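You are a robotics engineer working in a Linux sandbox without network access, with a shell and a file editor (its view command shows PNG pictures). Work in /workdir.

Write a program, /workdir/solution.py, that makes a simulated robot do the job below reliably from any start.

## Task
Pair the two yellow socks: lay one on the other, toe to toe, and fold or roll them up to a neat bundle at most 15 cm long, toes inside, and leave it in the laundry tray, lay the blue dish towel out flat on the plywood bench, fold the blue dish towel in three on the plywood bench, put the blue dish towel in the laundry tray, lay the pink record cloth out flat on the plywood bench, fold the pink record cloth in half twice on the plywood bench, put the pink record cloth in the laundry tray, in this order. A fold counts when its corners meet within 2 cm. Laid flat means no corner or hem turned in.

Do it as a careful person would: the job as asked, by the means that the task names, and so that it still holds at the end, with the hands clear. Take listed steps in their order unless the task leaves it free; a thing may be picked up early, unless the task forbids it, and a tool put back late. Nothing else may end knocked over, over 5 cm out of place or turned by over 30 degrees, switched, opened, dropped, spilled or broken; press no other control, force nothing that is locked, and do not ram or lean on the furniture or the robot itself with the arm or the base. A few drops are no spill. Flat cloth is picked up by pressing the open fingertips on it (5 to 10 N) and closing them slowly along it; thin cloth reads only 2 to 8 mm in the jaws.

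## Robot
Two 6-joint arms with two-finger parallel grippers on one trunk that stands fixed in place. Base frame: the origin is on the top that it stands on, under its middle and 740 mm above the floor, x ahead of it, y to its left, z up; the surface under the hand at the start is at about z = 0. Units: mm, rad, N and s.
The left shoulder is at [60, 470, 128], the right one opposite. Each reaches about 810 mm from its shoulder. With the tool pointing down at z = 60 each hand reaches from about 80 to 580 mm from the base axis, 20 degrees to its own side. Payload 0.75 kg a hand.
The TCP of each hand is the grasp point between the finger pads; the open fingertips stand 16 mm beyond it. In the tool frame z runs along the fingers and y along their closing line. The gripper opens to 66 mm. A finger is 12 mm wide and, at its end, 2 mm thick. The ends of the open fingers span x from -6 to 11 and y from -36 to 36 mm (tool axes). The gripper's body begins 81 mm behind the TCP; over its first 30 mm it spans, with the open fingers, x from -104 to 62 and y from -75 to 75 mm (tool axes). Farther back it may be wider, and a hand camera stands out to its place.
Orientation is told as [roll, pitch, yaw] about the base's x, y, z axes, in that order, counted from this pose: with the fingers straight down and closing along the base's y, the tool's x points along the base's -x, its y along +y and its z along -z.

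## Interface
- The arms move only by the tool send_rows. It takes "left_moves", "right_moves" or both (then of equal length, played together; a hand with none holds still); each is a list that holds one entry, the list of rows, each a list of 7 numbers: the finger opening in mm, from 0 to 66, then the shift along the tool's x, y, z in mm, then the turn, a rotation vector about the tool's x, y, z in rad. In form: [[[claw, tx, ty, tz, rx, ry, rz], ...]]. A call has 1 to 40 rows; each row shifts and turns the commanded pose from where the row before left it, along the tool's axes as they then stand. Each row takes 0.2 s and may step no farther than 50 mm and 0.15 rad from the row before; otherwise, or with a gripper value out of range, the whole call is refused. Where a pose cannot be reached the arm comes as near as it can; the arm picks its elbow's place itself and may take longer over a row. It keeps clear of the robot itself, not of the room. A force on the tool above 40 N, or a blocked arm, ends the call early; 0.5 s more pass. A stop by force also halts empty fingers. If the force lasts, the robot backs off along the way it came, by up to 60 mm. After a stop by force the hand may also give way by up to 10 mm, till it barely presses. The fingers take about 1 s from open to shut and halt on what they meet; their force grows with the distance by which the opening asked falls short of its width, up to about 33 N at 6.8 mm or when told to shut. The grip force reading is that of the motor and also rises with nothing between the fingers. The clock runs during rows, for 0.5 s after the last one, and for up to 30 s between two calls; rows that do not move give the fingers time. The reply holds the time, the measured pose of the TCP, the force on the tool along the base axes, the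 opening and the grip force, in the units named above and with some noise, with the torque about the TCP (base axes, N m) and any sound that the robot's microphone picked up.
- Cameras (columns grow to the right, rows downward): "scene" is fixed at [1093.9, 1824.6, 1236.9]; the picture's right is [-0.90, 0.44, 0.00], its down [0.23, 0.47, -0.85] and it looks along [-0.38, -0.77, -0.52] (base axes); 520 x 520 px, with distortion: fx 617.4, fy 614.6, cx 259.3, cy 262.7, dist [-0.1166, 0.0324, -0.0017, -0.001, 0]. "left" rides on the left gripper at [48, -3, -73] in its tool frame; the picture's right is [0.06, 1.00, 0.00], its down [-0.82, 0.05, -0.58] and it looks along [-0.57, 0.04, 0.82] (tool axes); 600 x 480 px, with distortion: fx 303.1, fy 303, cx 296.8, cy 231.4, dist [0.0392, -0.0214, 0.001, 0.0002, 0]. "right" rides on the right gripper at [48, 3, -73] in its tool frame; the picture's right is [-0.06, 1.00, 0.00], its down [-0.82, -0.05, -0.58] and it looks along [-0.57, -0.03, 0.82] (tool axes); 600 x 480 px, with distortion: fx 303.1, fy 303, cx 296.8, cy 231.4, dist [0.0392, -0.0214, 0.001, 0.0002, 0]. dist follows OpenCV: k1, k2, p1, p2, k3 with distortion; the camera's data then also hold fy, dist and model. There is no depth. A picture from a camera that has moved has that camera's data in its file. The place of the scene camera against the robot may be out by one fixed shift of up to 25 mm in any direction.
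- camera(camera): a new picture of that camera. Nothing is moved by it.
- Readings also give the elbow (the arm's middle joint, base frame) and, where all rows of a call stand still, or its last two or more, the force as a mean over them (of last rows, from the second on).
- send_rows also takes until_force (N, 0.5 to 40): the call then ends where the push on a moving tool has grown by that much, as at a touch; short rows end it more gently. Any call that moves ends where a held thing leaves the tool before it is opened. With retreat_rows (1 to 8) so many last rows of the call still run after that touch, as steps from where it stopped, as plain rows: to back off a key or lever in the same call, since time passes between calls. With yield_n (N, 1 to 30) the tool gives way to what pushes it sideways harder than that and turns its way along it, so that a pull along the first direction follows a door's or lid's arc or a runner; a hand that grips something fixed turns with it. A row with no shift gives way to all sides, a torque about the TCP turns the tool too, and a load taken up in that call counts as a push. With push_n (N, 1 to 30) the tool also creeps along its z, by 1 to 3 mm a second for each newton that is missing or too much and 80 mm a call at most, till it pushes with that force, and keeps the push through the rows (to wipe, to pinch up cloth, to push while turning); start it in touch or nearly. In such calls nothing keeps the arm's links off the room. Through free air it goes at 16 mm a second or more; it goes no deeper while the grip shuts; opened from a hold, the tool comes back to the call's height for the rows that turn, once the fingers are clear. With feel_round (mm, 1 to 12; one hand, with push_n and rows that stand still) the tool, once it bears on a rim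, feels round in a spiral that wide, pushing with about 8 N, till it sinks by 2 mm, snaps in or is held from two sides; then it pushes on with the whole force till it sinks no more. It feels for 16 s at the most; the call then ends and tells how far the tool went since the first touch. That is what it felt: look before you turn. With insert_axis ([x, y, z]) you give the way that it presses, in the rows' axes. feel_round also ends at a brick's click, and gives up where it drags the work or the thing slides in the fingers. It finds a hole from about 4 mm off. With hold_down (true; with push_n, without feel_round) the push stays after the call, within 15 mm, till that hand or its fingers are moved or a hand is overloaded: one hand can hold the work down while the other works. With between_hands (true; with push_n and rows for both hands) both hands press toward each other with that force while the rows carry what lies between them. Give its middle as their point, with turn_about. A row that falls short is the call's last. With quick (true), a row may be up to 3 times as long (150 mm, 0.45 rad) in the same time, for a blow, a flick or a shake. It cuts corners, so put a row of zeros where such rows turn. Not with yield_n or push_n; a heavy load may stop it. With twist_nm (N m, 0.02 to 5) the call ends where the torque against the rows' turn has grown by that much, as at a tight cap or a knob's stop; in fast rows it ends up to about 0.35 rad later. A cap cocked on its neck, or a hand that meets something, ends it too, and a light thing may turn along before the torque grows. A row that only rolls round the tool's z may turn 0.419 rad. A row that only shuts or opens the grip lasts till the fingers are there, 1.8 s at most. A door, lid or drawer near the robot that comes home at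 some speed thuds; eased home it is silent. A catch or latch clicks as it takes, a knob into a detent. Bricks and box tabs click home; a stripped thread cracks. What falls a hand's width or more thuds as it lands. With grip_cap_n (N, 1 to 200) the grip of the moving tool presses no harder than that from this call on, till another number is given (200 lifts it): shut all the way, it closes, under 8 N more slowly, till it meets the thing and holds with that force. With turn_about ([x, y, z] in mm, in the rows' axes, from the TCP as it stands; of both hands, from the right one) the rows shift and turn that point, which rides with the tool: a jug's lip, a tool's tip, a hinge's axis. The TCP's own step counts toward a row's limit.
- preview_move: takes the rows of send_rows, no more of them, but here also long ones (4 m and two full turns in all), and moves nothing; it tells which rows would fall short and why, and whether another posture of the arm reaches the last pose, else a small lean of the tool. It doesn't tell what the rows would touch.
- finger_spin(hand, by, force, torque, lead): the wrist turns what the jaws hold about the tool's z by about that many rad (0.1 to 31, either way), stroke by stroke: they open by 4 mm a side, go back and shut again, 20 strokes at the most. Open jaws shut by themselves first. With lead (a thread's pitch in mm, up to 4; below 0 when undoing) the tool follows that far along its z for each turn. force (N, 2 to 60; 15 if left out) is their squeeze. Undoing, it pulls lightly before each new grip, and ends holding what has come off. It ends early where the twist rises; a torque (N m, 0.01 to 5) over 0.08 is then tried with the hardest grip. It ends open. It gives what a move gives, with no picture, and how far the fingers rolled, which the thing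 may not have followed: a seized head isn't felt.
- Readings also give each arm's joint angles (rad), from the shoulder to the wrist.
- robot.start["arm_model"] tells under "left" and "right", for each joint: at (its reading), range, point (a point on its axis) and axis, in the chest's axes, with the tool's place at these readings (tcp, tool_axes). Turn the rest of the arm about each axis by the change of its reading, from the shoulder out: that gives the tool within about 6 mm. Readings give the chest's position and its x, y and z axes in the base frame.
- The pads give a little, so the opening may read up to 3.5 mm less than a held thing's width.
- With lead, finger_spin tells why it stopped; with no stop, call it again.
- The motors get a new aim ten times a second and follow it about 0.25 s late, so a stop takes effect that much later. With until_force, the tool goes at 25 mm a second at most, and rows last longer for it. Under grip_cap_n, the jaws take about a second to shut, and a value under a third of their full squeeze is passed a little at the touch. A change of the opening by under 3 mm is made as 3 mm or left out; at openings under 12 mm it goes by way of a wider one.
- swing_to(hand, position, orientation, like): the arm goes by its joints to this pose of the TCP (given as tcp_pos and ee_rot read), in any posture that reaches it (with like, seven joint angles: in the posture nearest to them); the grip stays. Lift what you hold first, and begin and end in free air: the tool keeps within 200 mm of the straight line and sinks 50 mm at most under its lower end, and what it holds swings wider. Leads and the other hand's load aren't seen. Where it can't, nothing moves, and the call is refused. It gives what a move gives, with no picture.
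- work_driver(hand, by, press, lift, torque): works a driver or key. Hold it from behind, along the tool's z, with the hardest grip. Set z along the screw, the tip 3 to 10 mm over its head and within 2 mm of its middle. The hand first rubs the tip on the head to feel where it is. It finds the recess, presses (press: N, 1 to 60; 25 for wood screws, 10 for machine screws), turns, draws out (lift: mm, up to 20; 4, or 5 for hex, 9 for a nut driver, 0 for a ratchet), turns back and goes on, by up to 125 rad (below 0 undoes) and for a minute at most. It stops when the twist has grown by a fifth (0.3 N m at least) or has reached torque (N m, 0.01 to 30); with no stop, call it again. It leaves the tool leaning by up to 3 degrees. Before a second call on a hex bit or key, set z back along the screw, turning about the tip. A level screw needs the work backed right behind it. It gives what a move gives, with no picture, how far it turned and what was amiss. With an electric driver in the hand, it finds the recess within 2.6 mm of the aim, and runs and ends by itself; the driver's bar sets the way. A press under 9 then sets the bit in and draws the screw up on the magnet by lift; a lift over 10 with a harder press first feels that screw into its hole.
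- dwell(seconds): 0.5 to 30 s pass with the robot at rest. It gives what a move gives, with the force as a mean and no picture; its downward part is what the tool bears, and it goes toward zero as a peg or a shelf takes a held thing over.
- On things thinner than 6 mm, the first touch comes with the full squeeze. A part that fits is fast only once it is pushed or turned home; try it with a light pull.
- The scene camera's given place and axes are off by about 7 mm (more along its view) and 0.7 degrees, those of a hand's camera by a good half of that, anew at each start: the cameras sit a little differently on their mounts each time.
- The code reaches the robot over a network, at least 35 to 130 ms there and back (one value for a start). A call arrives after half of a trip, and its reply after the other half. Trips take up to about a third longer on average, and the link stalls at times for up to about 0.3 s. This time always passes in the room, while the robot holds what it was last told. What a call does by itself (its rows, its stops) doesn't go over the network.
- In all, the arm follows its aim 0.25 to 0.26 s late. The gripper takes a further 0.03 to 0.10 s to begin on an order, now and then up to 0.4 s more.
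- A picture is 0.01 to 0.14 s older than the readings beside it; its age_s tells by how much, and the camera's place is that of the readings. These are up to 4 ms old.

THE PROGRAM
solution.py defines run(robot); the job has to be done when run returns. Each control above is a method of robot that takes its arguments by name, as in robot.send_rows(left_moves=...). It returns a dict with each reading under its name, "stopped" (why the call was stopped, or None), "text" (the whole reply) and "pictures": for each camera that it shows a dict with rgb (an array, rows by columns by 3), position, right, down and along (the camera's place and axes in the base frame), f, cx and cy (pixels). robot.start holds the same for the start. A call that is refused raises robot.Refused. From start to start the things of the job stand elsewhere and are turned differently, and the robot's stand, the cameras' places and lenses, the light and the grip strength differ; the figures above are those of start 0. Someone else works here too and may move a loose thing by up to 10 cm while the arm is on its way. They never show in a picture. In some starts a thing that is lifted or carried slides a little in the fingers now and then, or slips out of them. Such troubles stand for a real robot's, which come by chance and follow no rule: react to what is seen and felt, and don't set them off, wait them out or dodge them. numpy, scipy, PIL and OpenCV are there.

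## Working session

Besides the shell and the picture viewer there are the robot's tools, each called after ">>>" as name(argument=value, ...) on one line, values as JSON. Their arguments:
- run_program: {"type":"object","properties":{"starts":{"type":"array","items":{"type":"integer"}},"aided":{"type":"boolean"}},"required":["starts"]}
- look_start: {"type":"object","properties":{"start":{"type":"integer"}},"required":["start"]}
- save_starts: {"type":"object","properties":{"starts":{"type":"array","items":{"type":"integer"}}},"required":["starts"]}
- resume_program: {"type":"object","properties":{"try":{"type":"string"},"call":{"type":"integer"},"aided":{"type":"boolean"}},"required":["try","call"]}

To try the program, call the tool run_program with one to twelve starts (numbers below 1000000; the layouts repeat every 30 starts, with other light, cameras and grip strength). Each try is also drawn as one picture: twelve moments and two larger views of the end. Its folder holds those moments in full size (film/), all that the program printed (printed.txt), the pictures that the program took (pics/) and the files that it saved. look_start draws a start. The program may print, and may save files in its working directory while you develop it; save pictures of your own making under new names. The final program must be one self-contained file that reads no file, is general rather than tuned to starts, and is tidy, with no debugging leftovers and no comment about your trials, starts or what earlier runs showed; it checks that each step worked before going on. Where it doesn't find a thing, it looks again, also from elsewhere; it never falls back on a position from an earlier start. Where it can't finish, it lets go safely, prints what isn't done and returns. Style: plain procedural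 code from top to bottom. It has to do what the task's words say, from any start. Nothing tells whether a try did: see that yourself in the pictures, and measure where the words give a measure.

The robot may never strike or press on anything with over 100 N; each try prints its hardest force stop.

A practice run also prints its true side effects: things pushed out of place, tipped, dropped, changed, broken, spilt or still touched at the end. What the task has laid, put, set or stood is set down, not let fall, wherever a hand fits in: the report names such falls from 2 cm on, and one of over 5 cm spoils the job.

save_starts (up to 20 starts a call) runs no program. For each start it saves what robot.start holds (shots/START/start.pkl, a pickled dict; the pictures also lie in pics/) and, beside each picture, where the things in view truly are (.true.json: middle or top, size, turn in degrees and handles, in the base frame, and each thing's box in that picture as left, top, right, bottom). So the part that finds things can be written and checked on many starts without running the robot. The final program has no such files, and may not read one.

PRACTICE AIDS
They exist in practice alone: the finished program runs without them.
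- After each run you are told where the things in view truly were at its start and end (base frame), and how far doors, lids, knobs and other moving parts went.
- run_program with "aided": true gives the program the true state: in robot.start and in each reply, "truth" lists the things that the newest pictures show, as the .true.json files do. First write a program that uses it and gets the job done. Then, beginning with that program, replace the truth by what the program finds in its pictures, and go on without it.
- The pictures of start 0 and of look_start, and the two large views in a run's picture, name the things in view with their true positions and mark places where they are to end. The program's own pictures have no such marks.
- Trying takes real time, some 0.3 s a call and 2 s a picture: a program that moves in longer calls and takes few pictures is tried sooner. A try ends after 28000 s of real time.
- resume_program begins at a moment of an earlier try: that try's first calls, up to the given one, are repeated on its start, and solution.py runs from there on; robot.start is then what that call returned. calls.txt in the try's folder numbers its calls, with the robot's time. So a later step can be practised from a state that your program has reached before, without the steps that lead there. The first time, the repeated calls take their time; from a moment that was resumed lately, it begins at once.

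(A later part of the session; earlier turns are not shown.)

```bash
cd /workdir/dev; cat f_sock.py g_run.py; cat build.py z_dev.py x_common.py x6.py
```

```text
# ---------------------------------------------------------------- the socks

SOCK_DEPTH, PAIR_DEPTH, SOCK_HEIGHT = 40.0, 46.0, 5.0
NEAR_LANE, FAR_LANE = 175.0, 390.0


def find_socks(pics):
    """The socks, told apart even where they just touch; one patch only where they overlap."""
    found = find('yellow', pics, SOCK_HEIGHT, 2)
    if sum(s['area'] for s in found) < 30000 and len(found) == 1:
        found = find('yellow', survey(), SOCK_HEIGHT, 2)
    whole = found[0]
    room = ndimage.distance_transform_edt(whole['mask']) * CELL
    for waist in range(6, 34, 3) if len(found) == 1 and whole['area'] > 33000 else ():
        labels, count = ndimage.label(room > waist)
        cores = 1 + np.argsort(-np.bincount(labels.ravel())[1:])[:2]
        if count > 1 and (labels == cores[1]).sum() > 30:
            first, second = (ndimage.distance_transform_edt(labels != k) for k in cores)
            return [{**whole, **shape_of(whole['mask'] & part, whole['known'])} for part in (first <= second, first > second)]
    return found


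def ends_of(shape):
    """By hand, the end of a long thing on its side and the way from there into the thing; None for a heap."""
    line, body = shape['line'], GRID[shape['mask']]
    tips = [shape['centre']]
    for turn in range(3):
        tips.append(line[np.linalg.norm(line - tips[-1], axis=1).argmax()])
    if norm(tips[-1] - tips[-2]) < 260:
        return None
    ends = []
    for tip in sorted(tips[-2:], key=lambda p: -p[1]):
        near = body[np.linalg.norm(body - tip, axis=1) < 140]
        inward = unit(near.mean(0) - tip)
        for turn in range(3):
            along = near @ inward - (near @ inward).min()
            first, second = (near[np.abs(along - depth) < 18].mean(0) for depth in (36, 80))
            inward = unit(second - first)
        ends.append((first - (first @ inward - (near @ inward).min()) * inward, inward))
    return dict(zip(HANDS, ends))


def deep_in(end, depth):
    return end[0] + depth * end[1], end[1]


def bend_of(shape):
    """The middle of a flat sock at its heel, and the way in which the heel juts out."""
    ends = ends_of(shape)
    normal = across(unit(ends['left'][0] - ends['right'][0]))
    off = (shape['line'] - ends['left'][0]) @ normal
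    heel = np.abs(off).argmax()
    bulge = normal * np.sign(off[heel])
    return shape['line'][off * np.sign(off[heel]) > abs(off[heel]) - 6].mean(0) - 40 * bulge, bulge


def lies_across(sock):
    """Whether a sock lies stretched out from left to right."""
    ends = ends_of(sock)
    return bool(ends) and ends['left'][0][1] - ends['right'][0][1] > 265 and 18000 < sock['area'] < 34000


def is_flat(sock, slack=0.0):
    """Whether a sock lies stretched out from left to right, with no twist in it."""
    if not lies_across(sock) or sock['area'] < 23500 - 500 * slack:
        return False
    room = ndimage.distance_transform_edt(sock['mask']) * CELL
    labels = ndimage.label(room > 25 - slack)[0]
    cores = [set(labels[np.linalg.norm(GRID - deep_in(end, 55)[0], axis=-1) < 25]) - {0} for end in ends_of(sock).values()]
    return bool(cores[0] & cores[1])


def ribbing(pic, end):
    """How clearly a picture shows lengthwise ribs, about 8 mm apart, near the end of a sock."""
    steps = np.arange(-32, 32) * 0.8
    along, over = np.meshgrid(*[np.fft.fftfreq(64, 0.8)] * 2, indexing='ij')
    ribs = (np.abs(np.hypot(along, over) - 0.125) < 0.03) & (np.abs(along) < 0.7 * np.abs(over))
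    peaks = []
    for depth in (18, 32):
        flat = end[0] + (depth + steps[:, None, None]) * end[1] + steps[None, :, None] * across(end[1])
        u, v = project(pic, np.dstack([flat, np.full((64, 64), SOCK_HEIGHT)]))
        rgb = cv2.remap(pic['rgb'].astype(np.float32), u, v, cv2.INTER_LINEAR) + 2
        grey = np.log(rgb[..., :2].sum(-1))
        inside = ndimage.binary_erosion(likeness(cv2.GaussianBlur(rgb, (0, 0), 2), pic['hand'], 'yellow') > 0, iterations=3)
        fine = np.clip(grey - cv2.GaussianBlur(grey, (0, 0), 3), -0.05, 0.05) * inside
        peaks.append(np.abs(np.fft.fft2(fine * np.outer(np.hanning(64), np.hanning(64))))[ribs].max())
    return max(peaks)


def toe_hand(sock):
    """The hand on whose side the toe lies: the other end shows the ribs of the cuff."""
    ends = ends_of(sock)
    views = stances({h: deep_in(end, 25) for h, end in ends.items()}, dict.fromkeys(HANDS, 0.0))
    ribs = {pic['hand']: ribbing(pic, ends[pic['hand']]) for pic in look({h: backed(p, 150) for h, p in views.items()})}
    t = min(D['truth']['yellow sock'], key=lambda t: norm(xy(t['centre']) - sock['centre']))  #DEV
    log('RES ribs', {h: round(float(v), 1) for h, v in ribs.items()}, 'true toe', min(HANDS, key=lambda h: norm(ends[h][0] - xy(t['own_corners'][0]))))  #DEV
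    return min(ribs, key=ribs.get)


def cuff_of(sock):
    """The end of a sock that shows the ribs of the cuff, however it lies; None if none does."""
    if ends_of(sock):
        return ends_of(sock)[other(toe_hand(sock))]
    pic, line = look_at(sock['centre'])[0], sock['line']
    ends = np.array([(line[i], across(unit(line[(i + 8) % len(line)] - line[i - 8]))) for i in range(0, len(line), 5)])
    ribs = ndimage.uniform_filter1d([ribbing(pic, end) for end in ends], 5, mode='wrap')
    at, inward = ndimage.uniform_filter1d(ends, 5, axis=0, mode='wrap')[ribs.argmax()]
    log('RES cuff', at, inward, ribs.max().round(1), np.median(ribs).round(1))  #DEV
    return (at, unit(inward)) if ribs.max() > 8.5 else None


def move_sock(sock, goals, bulge, z):
    """Lifts a sock by both ends and lays them on the goals, turning it over if its heel should jut the other way."""
    ends = ends_of(sock)
    over = np.pi * np.sign(bulge[0]) * (bend_of(sock)[1] @ bulge < 0)
    turns = {h: wrap(angle_of(goals[h][1]) - angle_of(ends[h][1])) - SIDE[h] * over for h in HANDS}
    grips = {h: off_rim(deep_in(ends[h], SOCK_DEPTH), 58) for h in HANDS}
    if None in grips.values():
        trail_sock(sock, FAR_LANE, 'left')
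        return False
    if not take(sock, grips, turns, 58, top=15):
        return False
    depths = {h: norm(grips[h][0] - ends[h][0]) for h in HANDS}
    places = {h: moved_to(h, deep_in(goals[h], depths[h])[0], z, turns[h]) for h in HANDS}

    def stage(off, height):
        return {h: raised(shifted(p, off * bulge), z + height) for h, p in places.items()}
    legs = [{**stage(off, height), 'speed': 150} for off, height in ((85, 100), (50, 55), (8, 16))]
    if not set_down(hoist(stage(100, 140)) + [{'rows': 2}] + legs, places, 34):
        return False
    stroke({h: deep_in(goals[h], depths[h] + 15) for h in HANDS}, z)
    return True


def trail_sock(sock, lane, side, shun=None):
    """Draws a sock out along a lane toward a hand's side: by its cuff, or by a tip away from the places to shun."""
    cuff = cuff_of(sock) if shun is None else None
    grip = cuff and off_rim(deep_in(cuff, SOCK_DEPTH))
    if not grip or min(effort(h, grip) for h in HANDS) == np.inf:
        grip = best_tip(sock, HANDS, shun or ())[1]
    hand = 'left' if effort('left', grip) < 2 else handier(grip)
    goal = vec(lane, SIDE[side] * (min(215, tray_edge() - 40) if hand == side else 145))
    trail(sock, hand, grip, goal, vec(0, 385 * SIDE[side]), 315)
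    return goal


def gap_between(a, b):
    """How far each cell of the second patch lies from the first."""
    return ndimage.distance_transform_edt(~a['mask'])[b['mask']] * CELL


def stack_socks(pics):
    """Lays one sock flat in the middle of the bench and the other on it, toe to toe; returns the pair and its toe side."""
    toe, last, slack = None, vec(0, 0), 0.0
    for attempt in range(24):
        socks = sorted(find_socks(pics), key=lambda s: (is_flat(s, slack) and s['centre'][0] > NEAR_LANE + 60, s['centre'][0]))
        base, second = socks[-1], socks[0]
        shun = [last] if attempt % 4 == 3 else None
        note(f"socks {[(int(s['area']), is_flat(s, slack), s['centre'].round(0).tolist()) for s in socks]} toe {toe}", 'sock')  #DEV
        if len(socks) == 1:
            lane = FAR_LANE if base['line'][:, 0].min() < NEAR_LANE + 30 else NEAR_LANE
            toe, last = None, trail_sock(base, lane, 'left', [last])
        elif not is_flat(base, slack):
            toe, last, slack = None, trail_sock(base, FAR_LANE, 'left', shun), slack + 2
        else:
            toe = toe or toe_hand(base)
            ends, (bend, bulge) = ends_of(base), bend_of(base)
            middle = (ends['left'][0] + ends['right'][0]) / 2
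            turn = wrap(np.pi / 2 - angle_of(ends['left'][0] - ends['right'][0]))
            goal = vec(FAR_LANE - 40 * np.sign(bulge[0]), min(40 * SIDE[toe], tray_edge() - 225))
            if norm(goal - middle) + 100 * abs(turn) > (60 if gap_between(base, second).min() > 30 else 25):
                goals = {h: (goal + turned(at - middle, turn), turned(inward, turn)) for h, (at, inward) in ends.items()}
                toe = toe if move_sock(base, goals, turned(bulge, turn), 8) else None
            elif not lies_across(second) or toe_hand(second) != toe:
                last = trail_sock(second, NEAR_LANE, other(toe), shun)
            elif move_sock(second, ends, bulge, 12):
                pair = find('yellow', overview(), 8.0)[0]
                note(f"paired {pair['area']} {base['area']} {(gap_between(base, pair) > 22).sum() * 4}", 'sock')  #DEV
                if lies_on(pair, base):
                    return pair, toe
                toe = None
        pics = overview(60)
    raise GiveUp('the socks do not lie on each other')


def lies_on(pair, base):
    """Whether two socks together cover little more than the lower one did."""
    return ends_of(pair) is not None and (gap_between(base, pair) > 22).sum() * CELL ** 2 < 600


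def fold_socks(pair, toe):
    """Folds the feet onto the legs and the cuffs over the feet; returns the bundle, or what came of it."""
    for attempt in range(4):
        ends = ends_of(pair)
        if not ends:
            break
        grip, cuff = deep_in(ends[toe], PAIR_DEPTH), ends[other(toe)][0]
        leg = unit(cuff - bend_of(pair)[0])
        turn = wrap(angle_of(leg) - angle_of(grip[1]))
        if take(pair, {toe: grip}, {toe: turn}, 64, 15, 0.07):
            flip({toe: moved_to(toe, cuff - (PAIR_DEPTH + TUNE['short']) * leg, 20, turn)}, 40)
        pair = find('yellow', overview(), 14.0)[0]
        note(f"foot folded {size_of(pair)}", 'sock')  #DEV
    for attempt in range(4):
        width, length = size_of(pair)
        if not (width < 125 and 175 < length < 255):
            break
        grip, behind = end_grip(pair, -leg, PAIR_DEPTH)
        hand = other(toe)
        if take(pair, {hand: grip}, {hand: 0.0}, 64, 25, 0.07):
            goal = grip[0] + (behind - PAIR_DEPTH + TUNE['over']) * grip[1]
            if flip({hand: moved_to(hand, goal, 28)}, 40):
                if TUNE['look']: note(f"unstroked {size_of(find('yellow', overview(), 25.0)[0])}", 'sock')  #DEV
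                stroke({hand: (goal - 18 * grip[1], -grip[1])}, 30)
        pair = find('yellow', overview(), 22.0)[0]
        note(f"bundle {size_of(pair)}", 'sock')  #DEV
    return pair


def is_bundle(shape):
    width, length = size_of(shape)
    return TUNE['lax'] or length < 152 and width < 125


def pair_socks(pics):
    """Makes a bundle of the socks and puts it in the tray; begins anew where a step comes out badly."""
    for attempt in range(4):
        bundle = fold_socks(*stack_socks(pics))
        if is_bundle(bundle):
            bundle = put_in_tray(bundle, 85, 88, top=45)
            note(f"in tray {size_of(bundle)} {beyond_rim(bundle['line'], S['tray']).max():.0f}", 'sock')  #DEV
            if is_bundle(bundle) and lies_in_tray(bundle):
                return
        pics = survey()
    raise GiveUp('the socks do not stay in a bundle')


# ---------------------------------------------------------------- the job

def run(robot):
    to_do = ['the socks, paired, in the tray', 'the dish towel, folded, in the tray', 'the record cloth, folded, in the tray']
    begin(robot)
    try:
        pics = survey()
        calibrate(pics)
        learn_bench(pics)
        find_tray(pics)
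        heap = find(TOWEL['colour'], pics, 12.0)[0]['centre']
        park(RECORD_CLOTH, pics)
        pair_socks(overview(60))
        to_do.pop(0)
        for cloth, place in ((TOWEL, heap), (RECORD_CLOTH, PARKING)):
            fold_away(cloth, look_at(place))
            to_do.pop(0)
    except (GiveUp, robot.Refused) as reason:
        print('Stopped: %s. Not done: %s.' % (reason, '; '.join(to_do)))
        put_down(HANDS)
    move({h: raised(S['aim'][h], 260) for h in HANDS}, {h: rest(h) for h in HANDS})
import sys,pickle,numpy as np,glob,os,json,base64,re,cv2
parts=[a for a in sys.argv[1:] if '=' not in a]
if len(parts)==1: parts='a_arm b_cam d_see c_hand e_cloth f_sock z_dev x_common'.split()+parts
opt=dict(a.split('=',1) for a in sys.argv[1:] if '=' in a)
src=''.join(open(f'/workdir/dev/{p}.py').read() for p in parts)
src+='\nREF='+open('/workdir/dev/ref.json').read()+'\n'
if 'state' in opt:
    st={}
    for key in opt['state'].split(','):
        run,v=key.split(':'); f=sorted(glob.glob(f'/workdir/runs/{run}/v*.pkl'))[int(v)-1 if int(v)>0 else int(v)]
        d=pickle.load(open(f,'rb')); n=d['n']+d.get('n0',0)
        t=[float(l.split()[1]) for l in open(f'/workdir/runs/{run}/calls.txt') if l.split()[0]==str(n)]
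        st[key]=(base64.b64encode(pickle.dumps((d['S'],d['truth'],n,[]))),np.r_[d['S']['sent']['left'][0],d['S']['sent']['right'][0]].round().tolist(),t[0]); print(key,'resume at call',n,t)
    src+='STATE='+repr(st)+'\n'
if 'tune' in opt: src+='TUNE.update('+opt['tune']+')\n'
open('/workdir/solution.py','w').write(src)

import time, pickle
np.set_printoptions(precision=2, suppress=True, linewidth=200)
D = dict(n=0, t=time.time(), f=open('log.txt', 'w'), pics=[], truth={})
def log(*a):
    print(*a, file=D['f'], flush=True)
KNOWN=('time_s','left_','right_','chest','left joints','right joints')
def trace_move(hands, sent, n):
    r = S['last']; D['n'] += 1
    log(f"[{D['n']}] rows={n} t={r['time_s']} real={time.time()-D['t']:.0f} {r['stopped'] or ''}", *[l for l in r['text'].split('\n') if not l.startswith(KNOWN)],
        *[f"| {h[0]} {where(h)[:3].round(0)} {where(h)[3:]} lag{(read_pose(h)[0]-sent[h][0]).round(0)} Fz={r[h+'_contact_force'][2]} op={r[h+'_opening']}/{r[h+'_gripper_force']}" for h in hands])
    keep_truth(r)
    if r['time_s'] > D.get('cap', 1e9): raise SystemError('time cap')
def keep_truth(r):
    for t in r.get('truth') or []:
        D['truth'].setdefault(t['name'], [])
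    seen = {}
    for t in r.get('truth') or []: seen.setdefault(t['name'], []).append(t)
    D['truth'].update(seen)
def trace_snap(hand, r):
    D['n'] += 1; keep_truth(r); log(f"[{D['n']}] cam {hand}")
def truth(name, k=0):
    return [v for n, v in D['truth'].items() if name in n][0][k]
def tlog(name):
    for n, v in D['truth'].items():
        if name in n:
            for t in v: log('    TRUE', n, 'c', t['centre'], 'own', t['own_corners'], 'open', t['lies_open'], 'top', t['top_z'])
def keep(tag, pics):
    D['pics'].append(1)
    with open(f"v{len(D['pics']):03d}_{tag}.pkl", 'wb') as f:
        pickle.dump(dict(pics=[dict({k: v for k, v in p.items() if isinstance(k, str)}, rgb=cv2.imencode('.png', p['rgb'])[1]) for p in pics], truth=dict(D['truth']), n=D['n'], n0=D.get('n0', 0),
                     S={k: v for k, v in S.items() if k not in ('robot', 'last', 'free')}), f)

import traceback
TUNE = dict(look=0, lax=0, short=40, over=10, tilt=0.6, ramp=0.35, back=55, flip=0)
def run(robot):
    try: main(robot)
    except Exception: log(traceback.format_exc()); log('RES crashed', traceback.format_exc().split('\n')[-2]); print('crashed, see log')
    log('RES end wall', time.strftime('%H:%M:%S'))
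def setup(robot):
    begin(robot); keep_truth(robot.start)
    pics = survey(); calibrate(pics); learn_bench(pics); keep('survey', pics); find_tray(pics)
    return REF.get(round(float(robot.start['pictures']['scene']['position'][0]), 1), 0), pics
def corners(name): return np.array(truth(name)['own_corners'])
def xy(t): return vec(*t[:2])
def state(h): return f"{S['last'][h+'_opening']}/{S['last'][h+'_gripper_force']}"
def note(tag, name):
    log('RES', tag, 'view', len(D['pics']), 't', S['last']['time_s'], *[f"{np.array(t['own_corners']).astype(int).tolist()} open {t['lies_open']} top {t['top_z']}" for n, v in D['truth'].items() if name in n for t in v])
def judge(tag, shape):
    box = box_of(shape, vec(1, 0)); c = box.reshape(4, 2)
    off = [(xy(p) - min(c, key=lambda q: norm(q - xy(p)))).round(0).astype(int).tolist() for p in corners(shape['colour'])]
    note(f"{tag} sides {np.array(sides_of(box)).round(0).tolist()} off {off}", shape['colour'])
def dump(h, p, goal, z=50):
    T = stance(h, p, bearing(h, p)); travel({h: raised(T, 110)}); pinch({h: T}, {h: vec(0, 0)}, 60, 40)
    carry({h: pose(p, 260, S['aim'][h][3]), 'speed': 400}, {h: pose(goal, 300, 0), 'speed': 400}, {h: pose(goal, z, 0), 'speed': 300}); let_go([h], 60)
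def clear_socks():
    for t in list(D['truth']['yellow sock']):
        p = (xy(t['neck']) + xy(t['own_corners'][1])) / 2 if t['lies_open'] > 0.9 else xy(t['centre']); dump('left', p, in_tray(85, 90))
def restore(robot):
    import base64
    key = min(STATE, key=lambda k: norm(STATE[k][1] - vec(*robot.start['left_tcp_pos'], *robot.start['right_tcp_pos'])) + abs(STATE[k][2] - robot.start['time_s']))
    old, D['truth'], D['n0'], pics = pickle.loads(base64.b64decode(STATE[key][0])); log('RES restored', key, 'wall', time.strftime('%H:%M:%S'))
    for p in pics: p['rgb'] = cv2.imdecode(p['rgb'], 1)
    S.clear(); S.update(old); S.update(robot=robot, last=robot.start)
    f = np.full((480, 600), 255, np.uint8)
    for o in FINGER_OUTLINES: cv2.fillPoly(f, [np.array(o)], 0)
    S['free'] = dict(left=f, right=f); return key, pics
def peek(tag, hands=HANDS):
    for h in hands:
        D['k'] = D.get('k', 0) + 1
        im = np.ascontiguousarray(snap(h)['rgb'][60:330, 130:460, ::-1])
        cv2.putText(im, f"{tag} {h[0]} {state(h)} z{where(h)[2]:.0f}", (3, 14), 0, 0.5, (0, 0, 255), 1); cv2.imwrite(f"p{D['k']:03d}.png", im)
def main(robot):
    s, pics = setup(robot); D['cap'] = 470
    TUNE.update(look=1, lax=1); log('RES', s, TUNE)
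    order = 'sbp' if s in (9, 13, 26, 2) else 'bp' if s in (10, 15, 18, 21) else 'pb'
    if order[0] != 'p': park(RECORD_CLOTH, pics)
    if order[0] != 's': clear_socks()
    for k in order:
        if k == 's': pair_socks(overview(60))
        else: fold_away(TOWEL if k == 'b' else RECORD_CLOTH, look_at(xy(truth('blue' if k == 'b' else 'pink')['centre'])))
        log('RES done', k, S['last']['time_s'])
```

```bash
cd /workdir/dev; sed -n 1,32p c_hand.py | head -0; grep -n "def stance(" -A 26 c_hand.py; cat t14.py t15.py t9.py seq.py dry.py x7.py; ls /tmp/shapes.pkl; ls ../runs | cut -d_ -f1 | sort | uniq -c | tail -8
```

```text
115:def stance(hand, xy, yaw, lean=(0, 0), facing=0.0):
116-    """A pose on the bench, in reach, with the closing line level and as nearly square to `yaw` as can be.
117-
118-    Of the two ways round it takes the one nearer to `facing`, and of `lean` the part that keeps the line level.
119-    """
120-    out = bearing(hand, xy)
121-    xy = S['shoulder'][hand][:2] + np.clip(distance(hand, xy), 150, REACH) * heading(out)
122-    spare = 18 * heading(out)
123-    for share in np.linspace(1, 0, 11):
124-        ahead = out + share * wrap(2 * (yaw - out)) / 2
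125-        way, behind = heading(ahead), out + wrap(ahead + np.pi - out)
126-        turn = behind if np.cos(ahead - facing) < 0 and abs(behind - out) < 2.6 else ahead
127-        found = within_reach(hand, pose(xy + spare, 0, turn, way * (way @ lean)), way, 1 - 0.25 * share - way @ lean)
128-        if found is not None:
129-            break
130-    else:
131-        found = pose(xy + spare, 0, out)
132-    return raised(shifted(found, -spare), TRAY_FLOOR * (beyond_rim(xy, S['tray']) < 0))
133-
134-
135-def lean_for(gap):
136-    """How far two hands lean toward each other, so that their bodies stay clear at this distance."""
137-    return float(np.clip(0.18 + (215 - gap) / 190, 0.18, 0.7))
138-
139-
140-def stances(grips, turns=None):
141-    """The poses for grips, such that the hands can go on to turn by so much."""
"""hold selection against the truth: t14.py colour lo hi [page]"""
import sys; sys.path.insert(0,'/workdir/dev')
from off import *
G=parts('a_arm','b_cam','d_see','c_hand','e_cloth'); G['log']=lambda*a:L.append(a); G['TUNE']={}; O=pickle.load(open('/tmp/shapes.pkl','rb')); ims=[]; seen=[]; L=[]; kinds=[]
lo,hi=float(sys.argv[2]),float(sys.argv[3]); page=int(sys.argv[4]) if len(sys.argv)>4 else 0
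for n,o in enumerate(O):
    if o['colour']!=sys.argv[1] or not lo<o['open']<hi or any(np.abs(o['corners']-c).max()<15 for c in seen): continue
    seen.append(o['corners']); s=o['shape']; m=o['img'].copy(); G['S'].update(pickle.load(open(o['file'],'rb'))['S'])
    G['S'].setdefault('tray',dict(centre=np.array([450,430.]),out=np.array([1.,0]),side=np.array([0,1.])))
    for i,c in enumerate(o['corners']): cv2.circle(m,tuple(px(G,c).tolist()),2,(255,0,0),-1); cv2.putText(m,str(i),tuple((px(G,c)+[3,-3]).tolist()),0,0.4,(255,255,0),1)
    for c in G['corners_of'](s): cv2.circle(m,tuple(px(G,c['at']).tolist()),5,(0,0,0),1)
    h=G['best_hold'](G['TOWEL'] if o['colour']=='blue' else G['RECORD_CLOTH'],s,[]); kind='-'
    if h:
        d=[np.linalg.norm(o['corners'][:,:2]-(at-25*w),axis=1) for at,w in h[0].values()]; k=sorted(int(x.argmin()) for x in d)
        kind='x' if max(x.min() for x in d)>60 else 'S' if k in ([0,1],[2,3]) else 'L' if k in ([1,2],[0,3]) else 'D'
    kinds.append(kind)
    for at,w in (h[0].values() if h else []): cv2.line(m,tuple(px(G,at).tolist()),tuple(px(G,at-52*w).tolist()),(0,0,0),2)
    x,y=px(G,s['centre']); m=np.ascontiguousarray(np.pad(m,((150,150),(150,150),(0,0)))[y+150-110:y+150+110,x+150-130:x+150+130]); cv2.putText(m,f"{n} {kind} {L[-1][1]}",(5,20),0,0.6,(0,255,0),2); ims.append(m)
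print(len(ims),''.join(kinds),{k:kinds.count(k) for k in set(kinds)}); tile(ims[35*page:35*page+35],7)
import sys; sys.path.insert(0,'/workdir/dev')
from off import *
G=parts('a_arm','b_cam','d_see','c_hand','e_cloth'); G['log']=lambda*a:0; O=pickle.load(open('/tmp/shapes.pkl','rb')); np.set_printoptions(precision=1,suppress=True)
for n in map(int,sys.argv[1:]):
    o=O[n]; s=o['shape']; G['S'].update(pickle.load(open(o['file'],'rb'))['S']); G['S'].setdefault('tray',dict(centre=np.array([450,430.]),out=np.array([1.,0]),side=np.array([0,1.])))
    print(n,o['corners'][:,:2].round().tolist())
    for cost,pair in sorted(G['holds_on'](G['TOWEL'] if o['colour']=='blue' else G['RECORD_CLOTH'],s),key=lambda o:o[0])[:4]:
        k=[int(np.linalg.norm(o['corners'][:,:2]-(at-25*w),axis=1).argmin()) for at,w in pair]; out=[]
        for l,r in (pair,pair[::-1]):
            span=l[0]-r[0]; turn=G['wrap'](np.pi/2-G['angle_of'](span)); room=G['norm'](span)-90*max(abs(w@G['unit'](span)) for at,w in pair)
            if abs(turn)<1.85: out.append(f"turn {turn:.1f} room {room:.0f} eff {G['effort']('left',l):.1f} {G['effort']('right',r):.1f}")
        print('   ',k,round(cost,1),out)
"""collect shapes with truth"""
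import sys,re; sys.path.insert(0,'/workdir/dev')
from off import *
G=parts('a_arm','b_cam','d_see'); free(G); out=[]
for d in sorted(glob.glob('/workdir/runs/0[0-9][0-9]_start*')):
    if int(d.split('/')[-1][:3])<13 or not os.path.exists(d+'/log.txt'): continue
    fs=sorted(glob.glob(d+'/v*.pkl'))
    for line in open(d+'/log.txt'):
        m=re.match(r'RES flatten.* view (\d+) .*open ([0-9.]+)',line)
        if not m: continue
        f=fs[int(m.group(1))-1]; v=load(G,f); G['S'].setdefault('bench',np.ones((410,650),bool))
        c0=eval(re.search(r'\[\[.*\]\]',line).group(0))
        for colour,name in (('blue','blue dish towel'),('pink','pink record cloth')):
            t=v['truth'][name][0]
            if np.abs(np.array(t['own_corners']).astype(int)-c0).max()>1: continue
            s=G['patches'](v['pics'],colour,2.0)
            if s: out.append(dict(file=f,colour=colour,shape=s[0],corners=np.array(t['own_corners']),open=t['lies_open'],img=mosaic(G,v['pics'])))
pickle.dump(out,open('/tmp/shapes.pkl','wb')); print(len(out),sum(o['open']<0.85 for o in out))
import re,glob,sys,numpy as np
for d in sorted(glob.glob('/workdir/runs/%s_start*'%sys.argv[1]),key=lambda d:int(d.split('start')[1])):
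    out=[]
    for l in open(d+'/log.txt'):
        w=l.split()
        if l.startswith('RES flatten'): out.append('%s(v%s)'%(w[4],w[6]))
        elif l.startswith('RES flat?'): out.append('{'+l[10:].split(']]')[0].replace('.0','').replace('[','').replace(']','').replace(' ','')+' '+l.split(']]')[1].split()[0]+'}')
        elif l.startswith('RES stretch'): out.append('s%s>%s'%(w[2],w[3]))
        elif l.startswith('RES lay'): out.append('<%s %s>'%(w[2],w[3]))
        elif l.startswith('RES trail'): out.append('<trail>')
        elif l.startswith('RES fold'): out.append('FOLD')
        elif l.startswith('RES socks'): out.append('socks(v%s)'%re.search(r'view (\d+)',l).group(1))
        elif l.startswith('RES pinch') and '-> 0.0' in l: out.append('MISS')
        elif l.startswith('RES') and w[1] in 'lost doubted high travel unreachable paired foot bundle in done'.split(): out.append(w[1].upper()+(' '+w[3] if w[1]=='done' else ''))
        elif 'stopped in' in l and 'force on the tool' in l: out.append('FORCE')
    print(d.split('_')[-1],' '.join(out),'\n')
"""dry run against a kinematic stand-in with a still, painted bench, to catch crashes"""
import sys,pickle,json,os,numpy as np,runpy,cv2
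from scipy.spatial.transform import Rotation as Rot
s=sys.argv[1]; st=pickle.load(open(f'/workdir/shots/{s}/start.pkl','rb'))
st['truth']=json.load(open(f'/workdir/shots/{s}/pics/000_scene.true.json'))['things']
os.makedirs('/tmp/dry',exist_ok=True); os.chdir('/tmp/dry')
g=runpy.run_path('/workdir/solution.py'); G=g['run'].__globals__
R0=np.diag([-1.,1,-1])
bench=np.zeros((900,1400,3),np.uint8); bench[:]=(190,160,115)
def paint(pts,c): cv2.fillPoly(bench,[np.int32([(y+700,x) for x,y in pts])],c)
paint([(280,280),(630,280),(630,600),(280,600)],(225,225,225))
for a in sys.argv[2:]:
    if a=='blue': paint([(160,-130),(560,-130),(560,145),(160,145)],(60,100,160)); paint([(250,-200),(330,-200),(330,-380),(250,-380)],(175,95,115))
    if a=='pink': paint([(190,-65),(440,-65),(440,185),(190,185)],(175,95,115))
    if a=='heap': paint([(520,-180),(620,-240),(600,-400),(550,-447),(500,-330)],(60,100,160)); paint([(250,-200),(330,-170),(350,-380),(250,-380)],(175,95,115))
    if a=='sock':
        paint([(250,-200),(330,-200),(330,-380),(250,-380)],(175,95,115))
        cv2.polylines(bench,[np.int32([(y+700,x) for x,y in [(420,-165),(330,-51),(400,120)]])],False,(200,160,50),75)
        cv2.polylines(bench,[np.int32([(y+700,x) for x,y in [(170,-30),(180,230)]])],False,(200,160,50),65)
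def frames(r,h): return np.array(r[h+'_tcp_pos'],float),Rot.from_euler('xyz',r[h+'_ee_rot']).as_matrix()@R0
class Robot:
    Refused=RuntimeError
    def __init__(s): s.start=st; s.r=dict(st,text='')
    def send_rows(s,**k):
        r=dict(s.r)
        for h in ('left','right'):
            for row in k.get(h+'_moves',[[]])[0]:
                m=3 if k.get('quick') else 1
                assert np.linalg.norm(row[1:4])<=50*m and np.linalg.norm(row[4:])<=0.15*m and 0<=row[0]<=66,row
                p,R=frames(r,h); p=p+R@row[1:4]; R=R@Rot.from_rotvec(row[4:]).as_matrix()
                r[h+'_tcp_pos']=p; r[h+'_ee_rot']=Rot.from_matrix(R@R0).as_euler('xyz'); q=G['inverse'](h,p,R); q[[0,3,5]]*=-G['SIDE'][h]
                r[h+'_joint angles']=np.insert(q,2,0); r[h+'_opening']=max(row[0],2); r[h+'_contact_force']=[0,0,10]; r[h+'_gripper_force']=20*(row[0]==0)
        r['time_s']=round(r['time_s']+0.55+0.2*len(k.get('left_moves',k.get('right_moves'))[0]),1); s.r=r; return r
    def camera(s,camera):
        if camera=='scene': return st
        c=dict(st['pictures'][camera]); p0,R_0=frames(st,camera); p,R=frames(s.r,camera); M=R@R_0.T
        c['position']=p+M@(np.array(c['position'])-p0)
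        for k in ('right','down','along'): c[k]=M@c[k]
        u,v=np.meshgrid(np.arange(600.),np.arange(480.)); d=((u-c['cx'])/c['f'])[...,None]*c['right']+((v-c['cy'])/c['f'])[...,None]*c['down']+c['along']
        P=c['position']+d*(c['position'][2]/np.maximum(-d[...,2:],1e-3)); c['dist']=[0]*5
        c['rgb']=cv2.remap(bench,np.float32(P[...,1]+700),np.float32(P[...,0]),1)
        return dict(pictures={camera:c},truth=st['truth'])
def cal(p):
    f=np.full((480,600),255,np.uint8)
    for o in G['FINGER_OUTLINES']: cv2.fillPoly(f,[np.array(o)],0)
    G['S']['free']=dict(left=f,right=f)
G['calibrate']=cal; G['keep']=lambda*a:0
def lw(p): G['S']['wood']={h:np.log(np.array([192,117])/162) for h in ('left','right')}
G['learn_bench']=lambda p:(lw(p),G['S'].update(bench=np.ones((410,650),bool)))
g['run'](Robot())
def main(robot):
    s, pics = setup(robot); TUNE.update(look=1, lax=1)
    sh = find('blue', overview())[0]
    lay(TOWEL, sh, *best_hold(TOWEL, sh, []))
    lay(TOWEL, sh, *best_hold(TOWEL, sh, [vec(200, -110), vec(200, 130)]))
    lay(TOWEL, sh, *best_hold(TOWEL, sh, [vec(520, -110), vec(520, 130)]))
    lay(TOWEL, sh, dict(left=(vec(200, 100), vec(1, 0)), right=(vec(200, -80), vec(1, 0))), 0.0)
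    p = find('pink', pics)[0]; print(cuff_of(p))
/tmp/shapes.pkl
      1 015
      1 016
     12 017
      1 018
      1 019
      1 020
      1 021
     12 022
```

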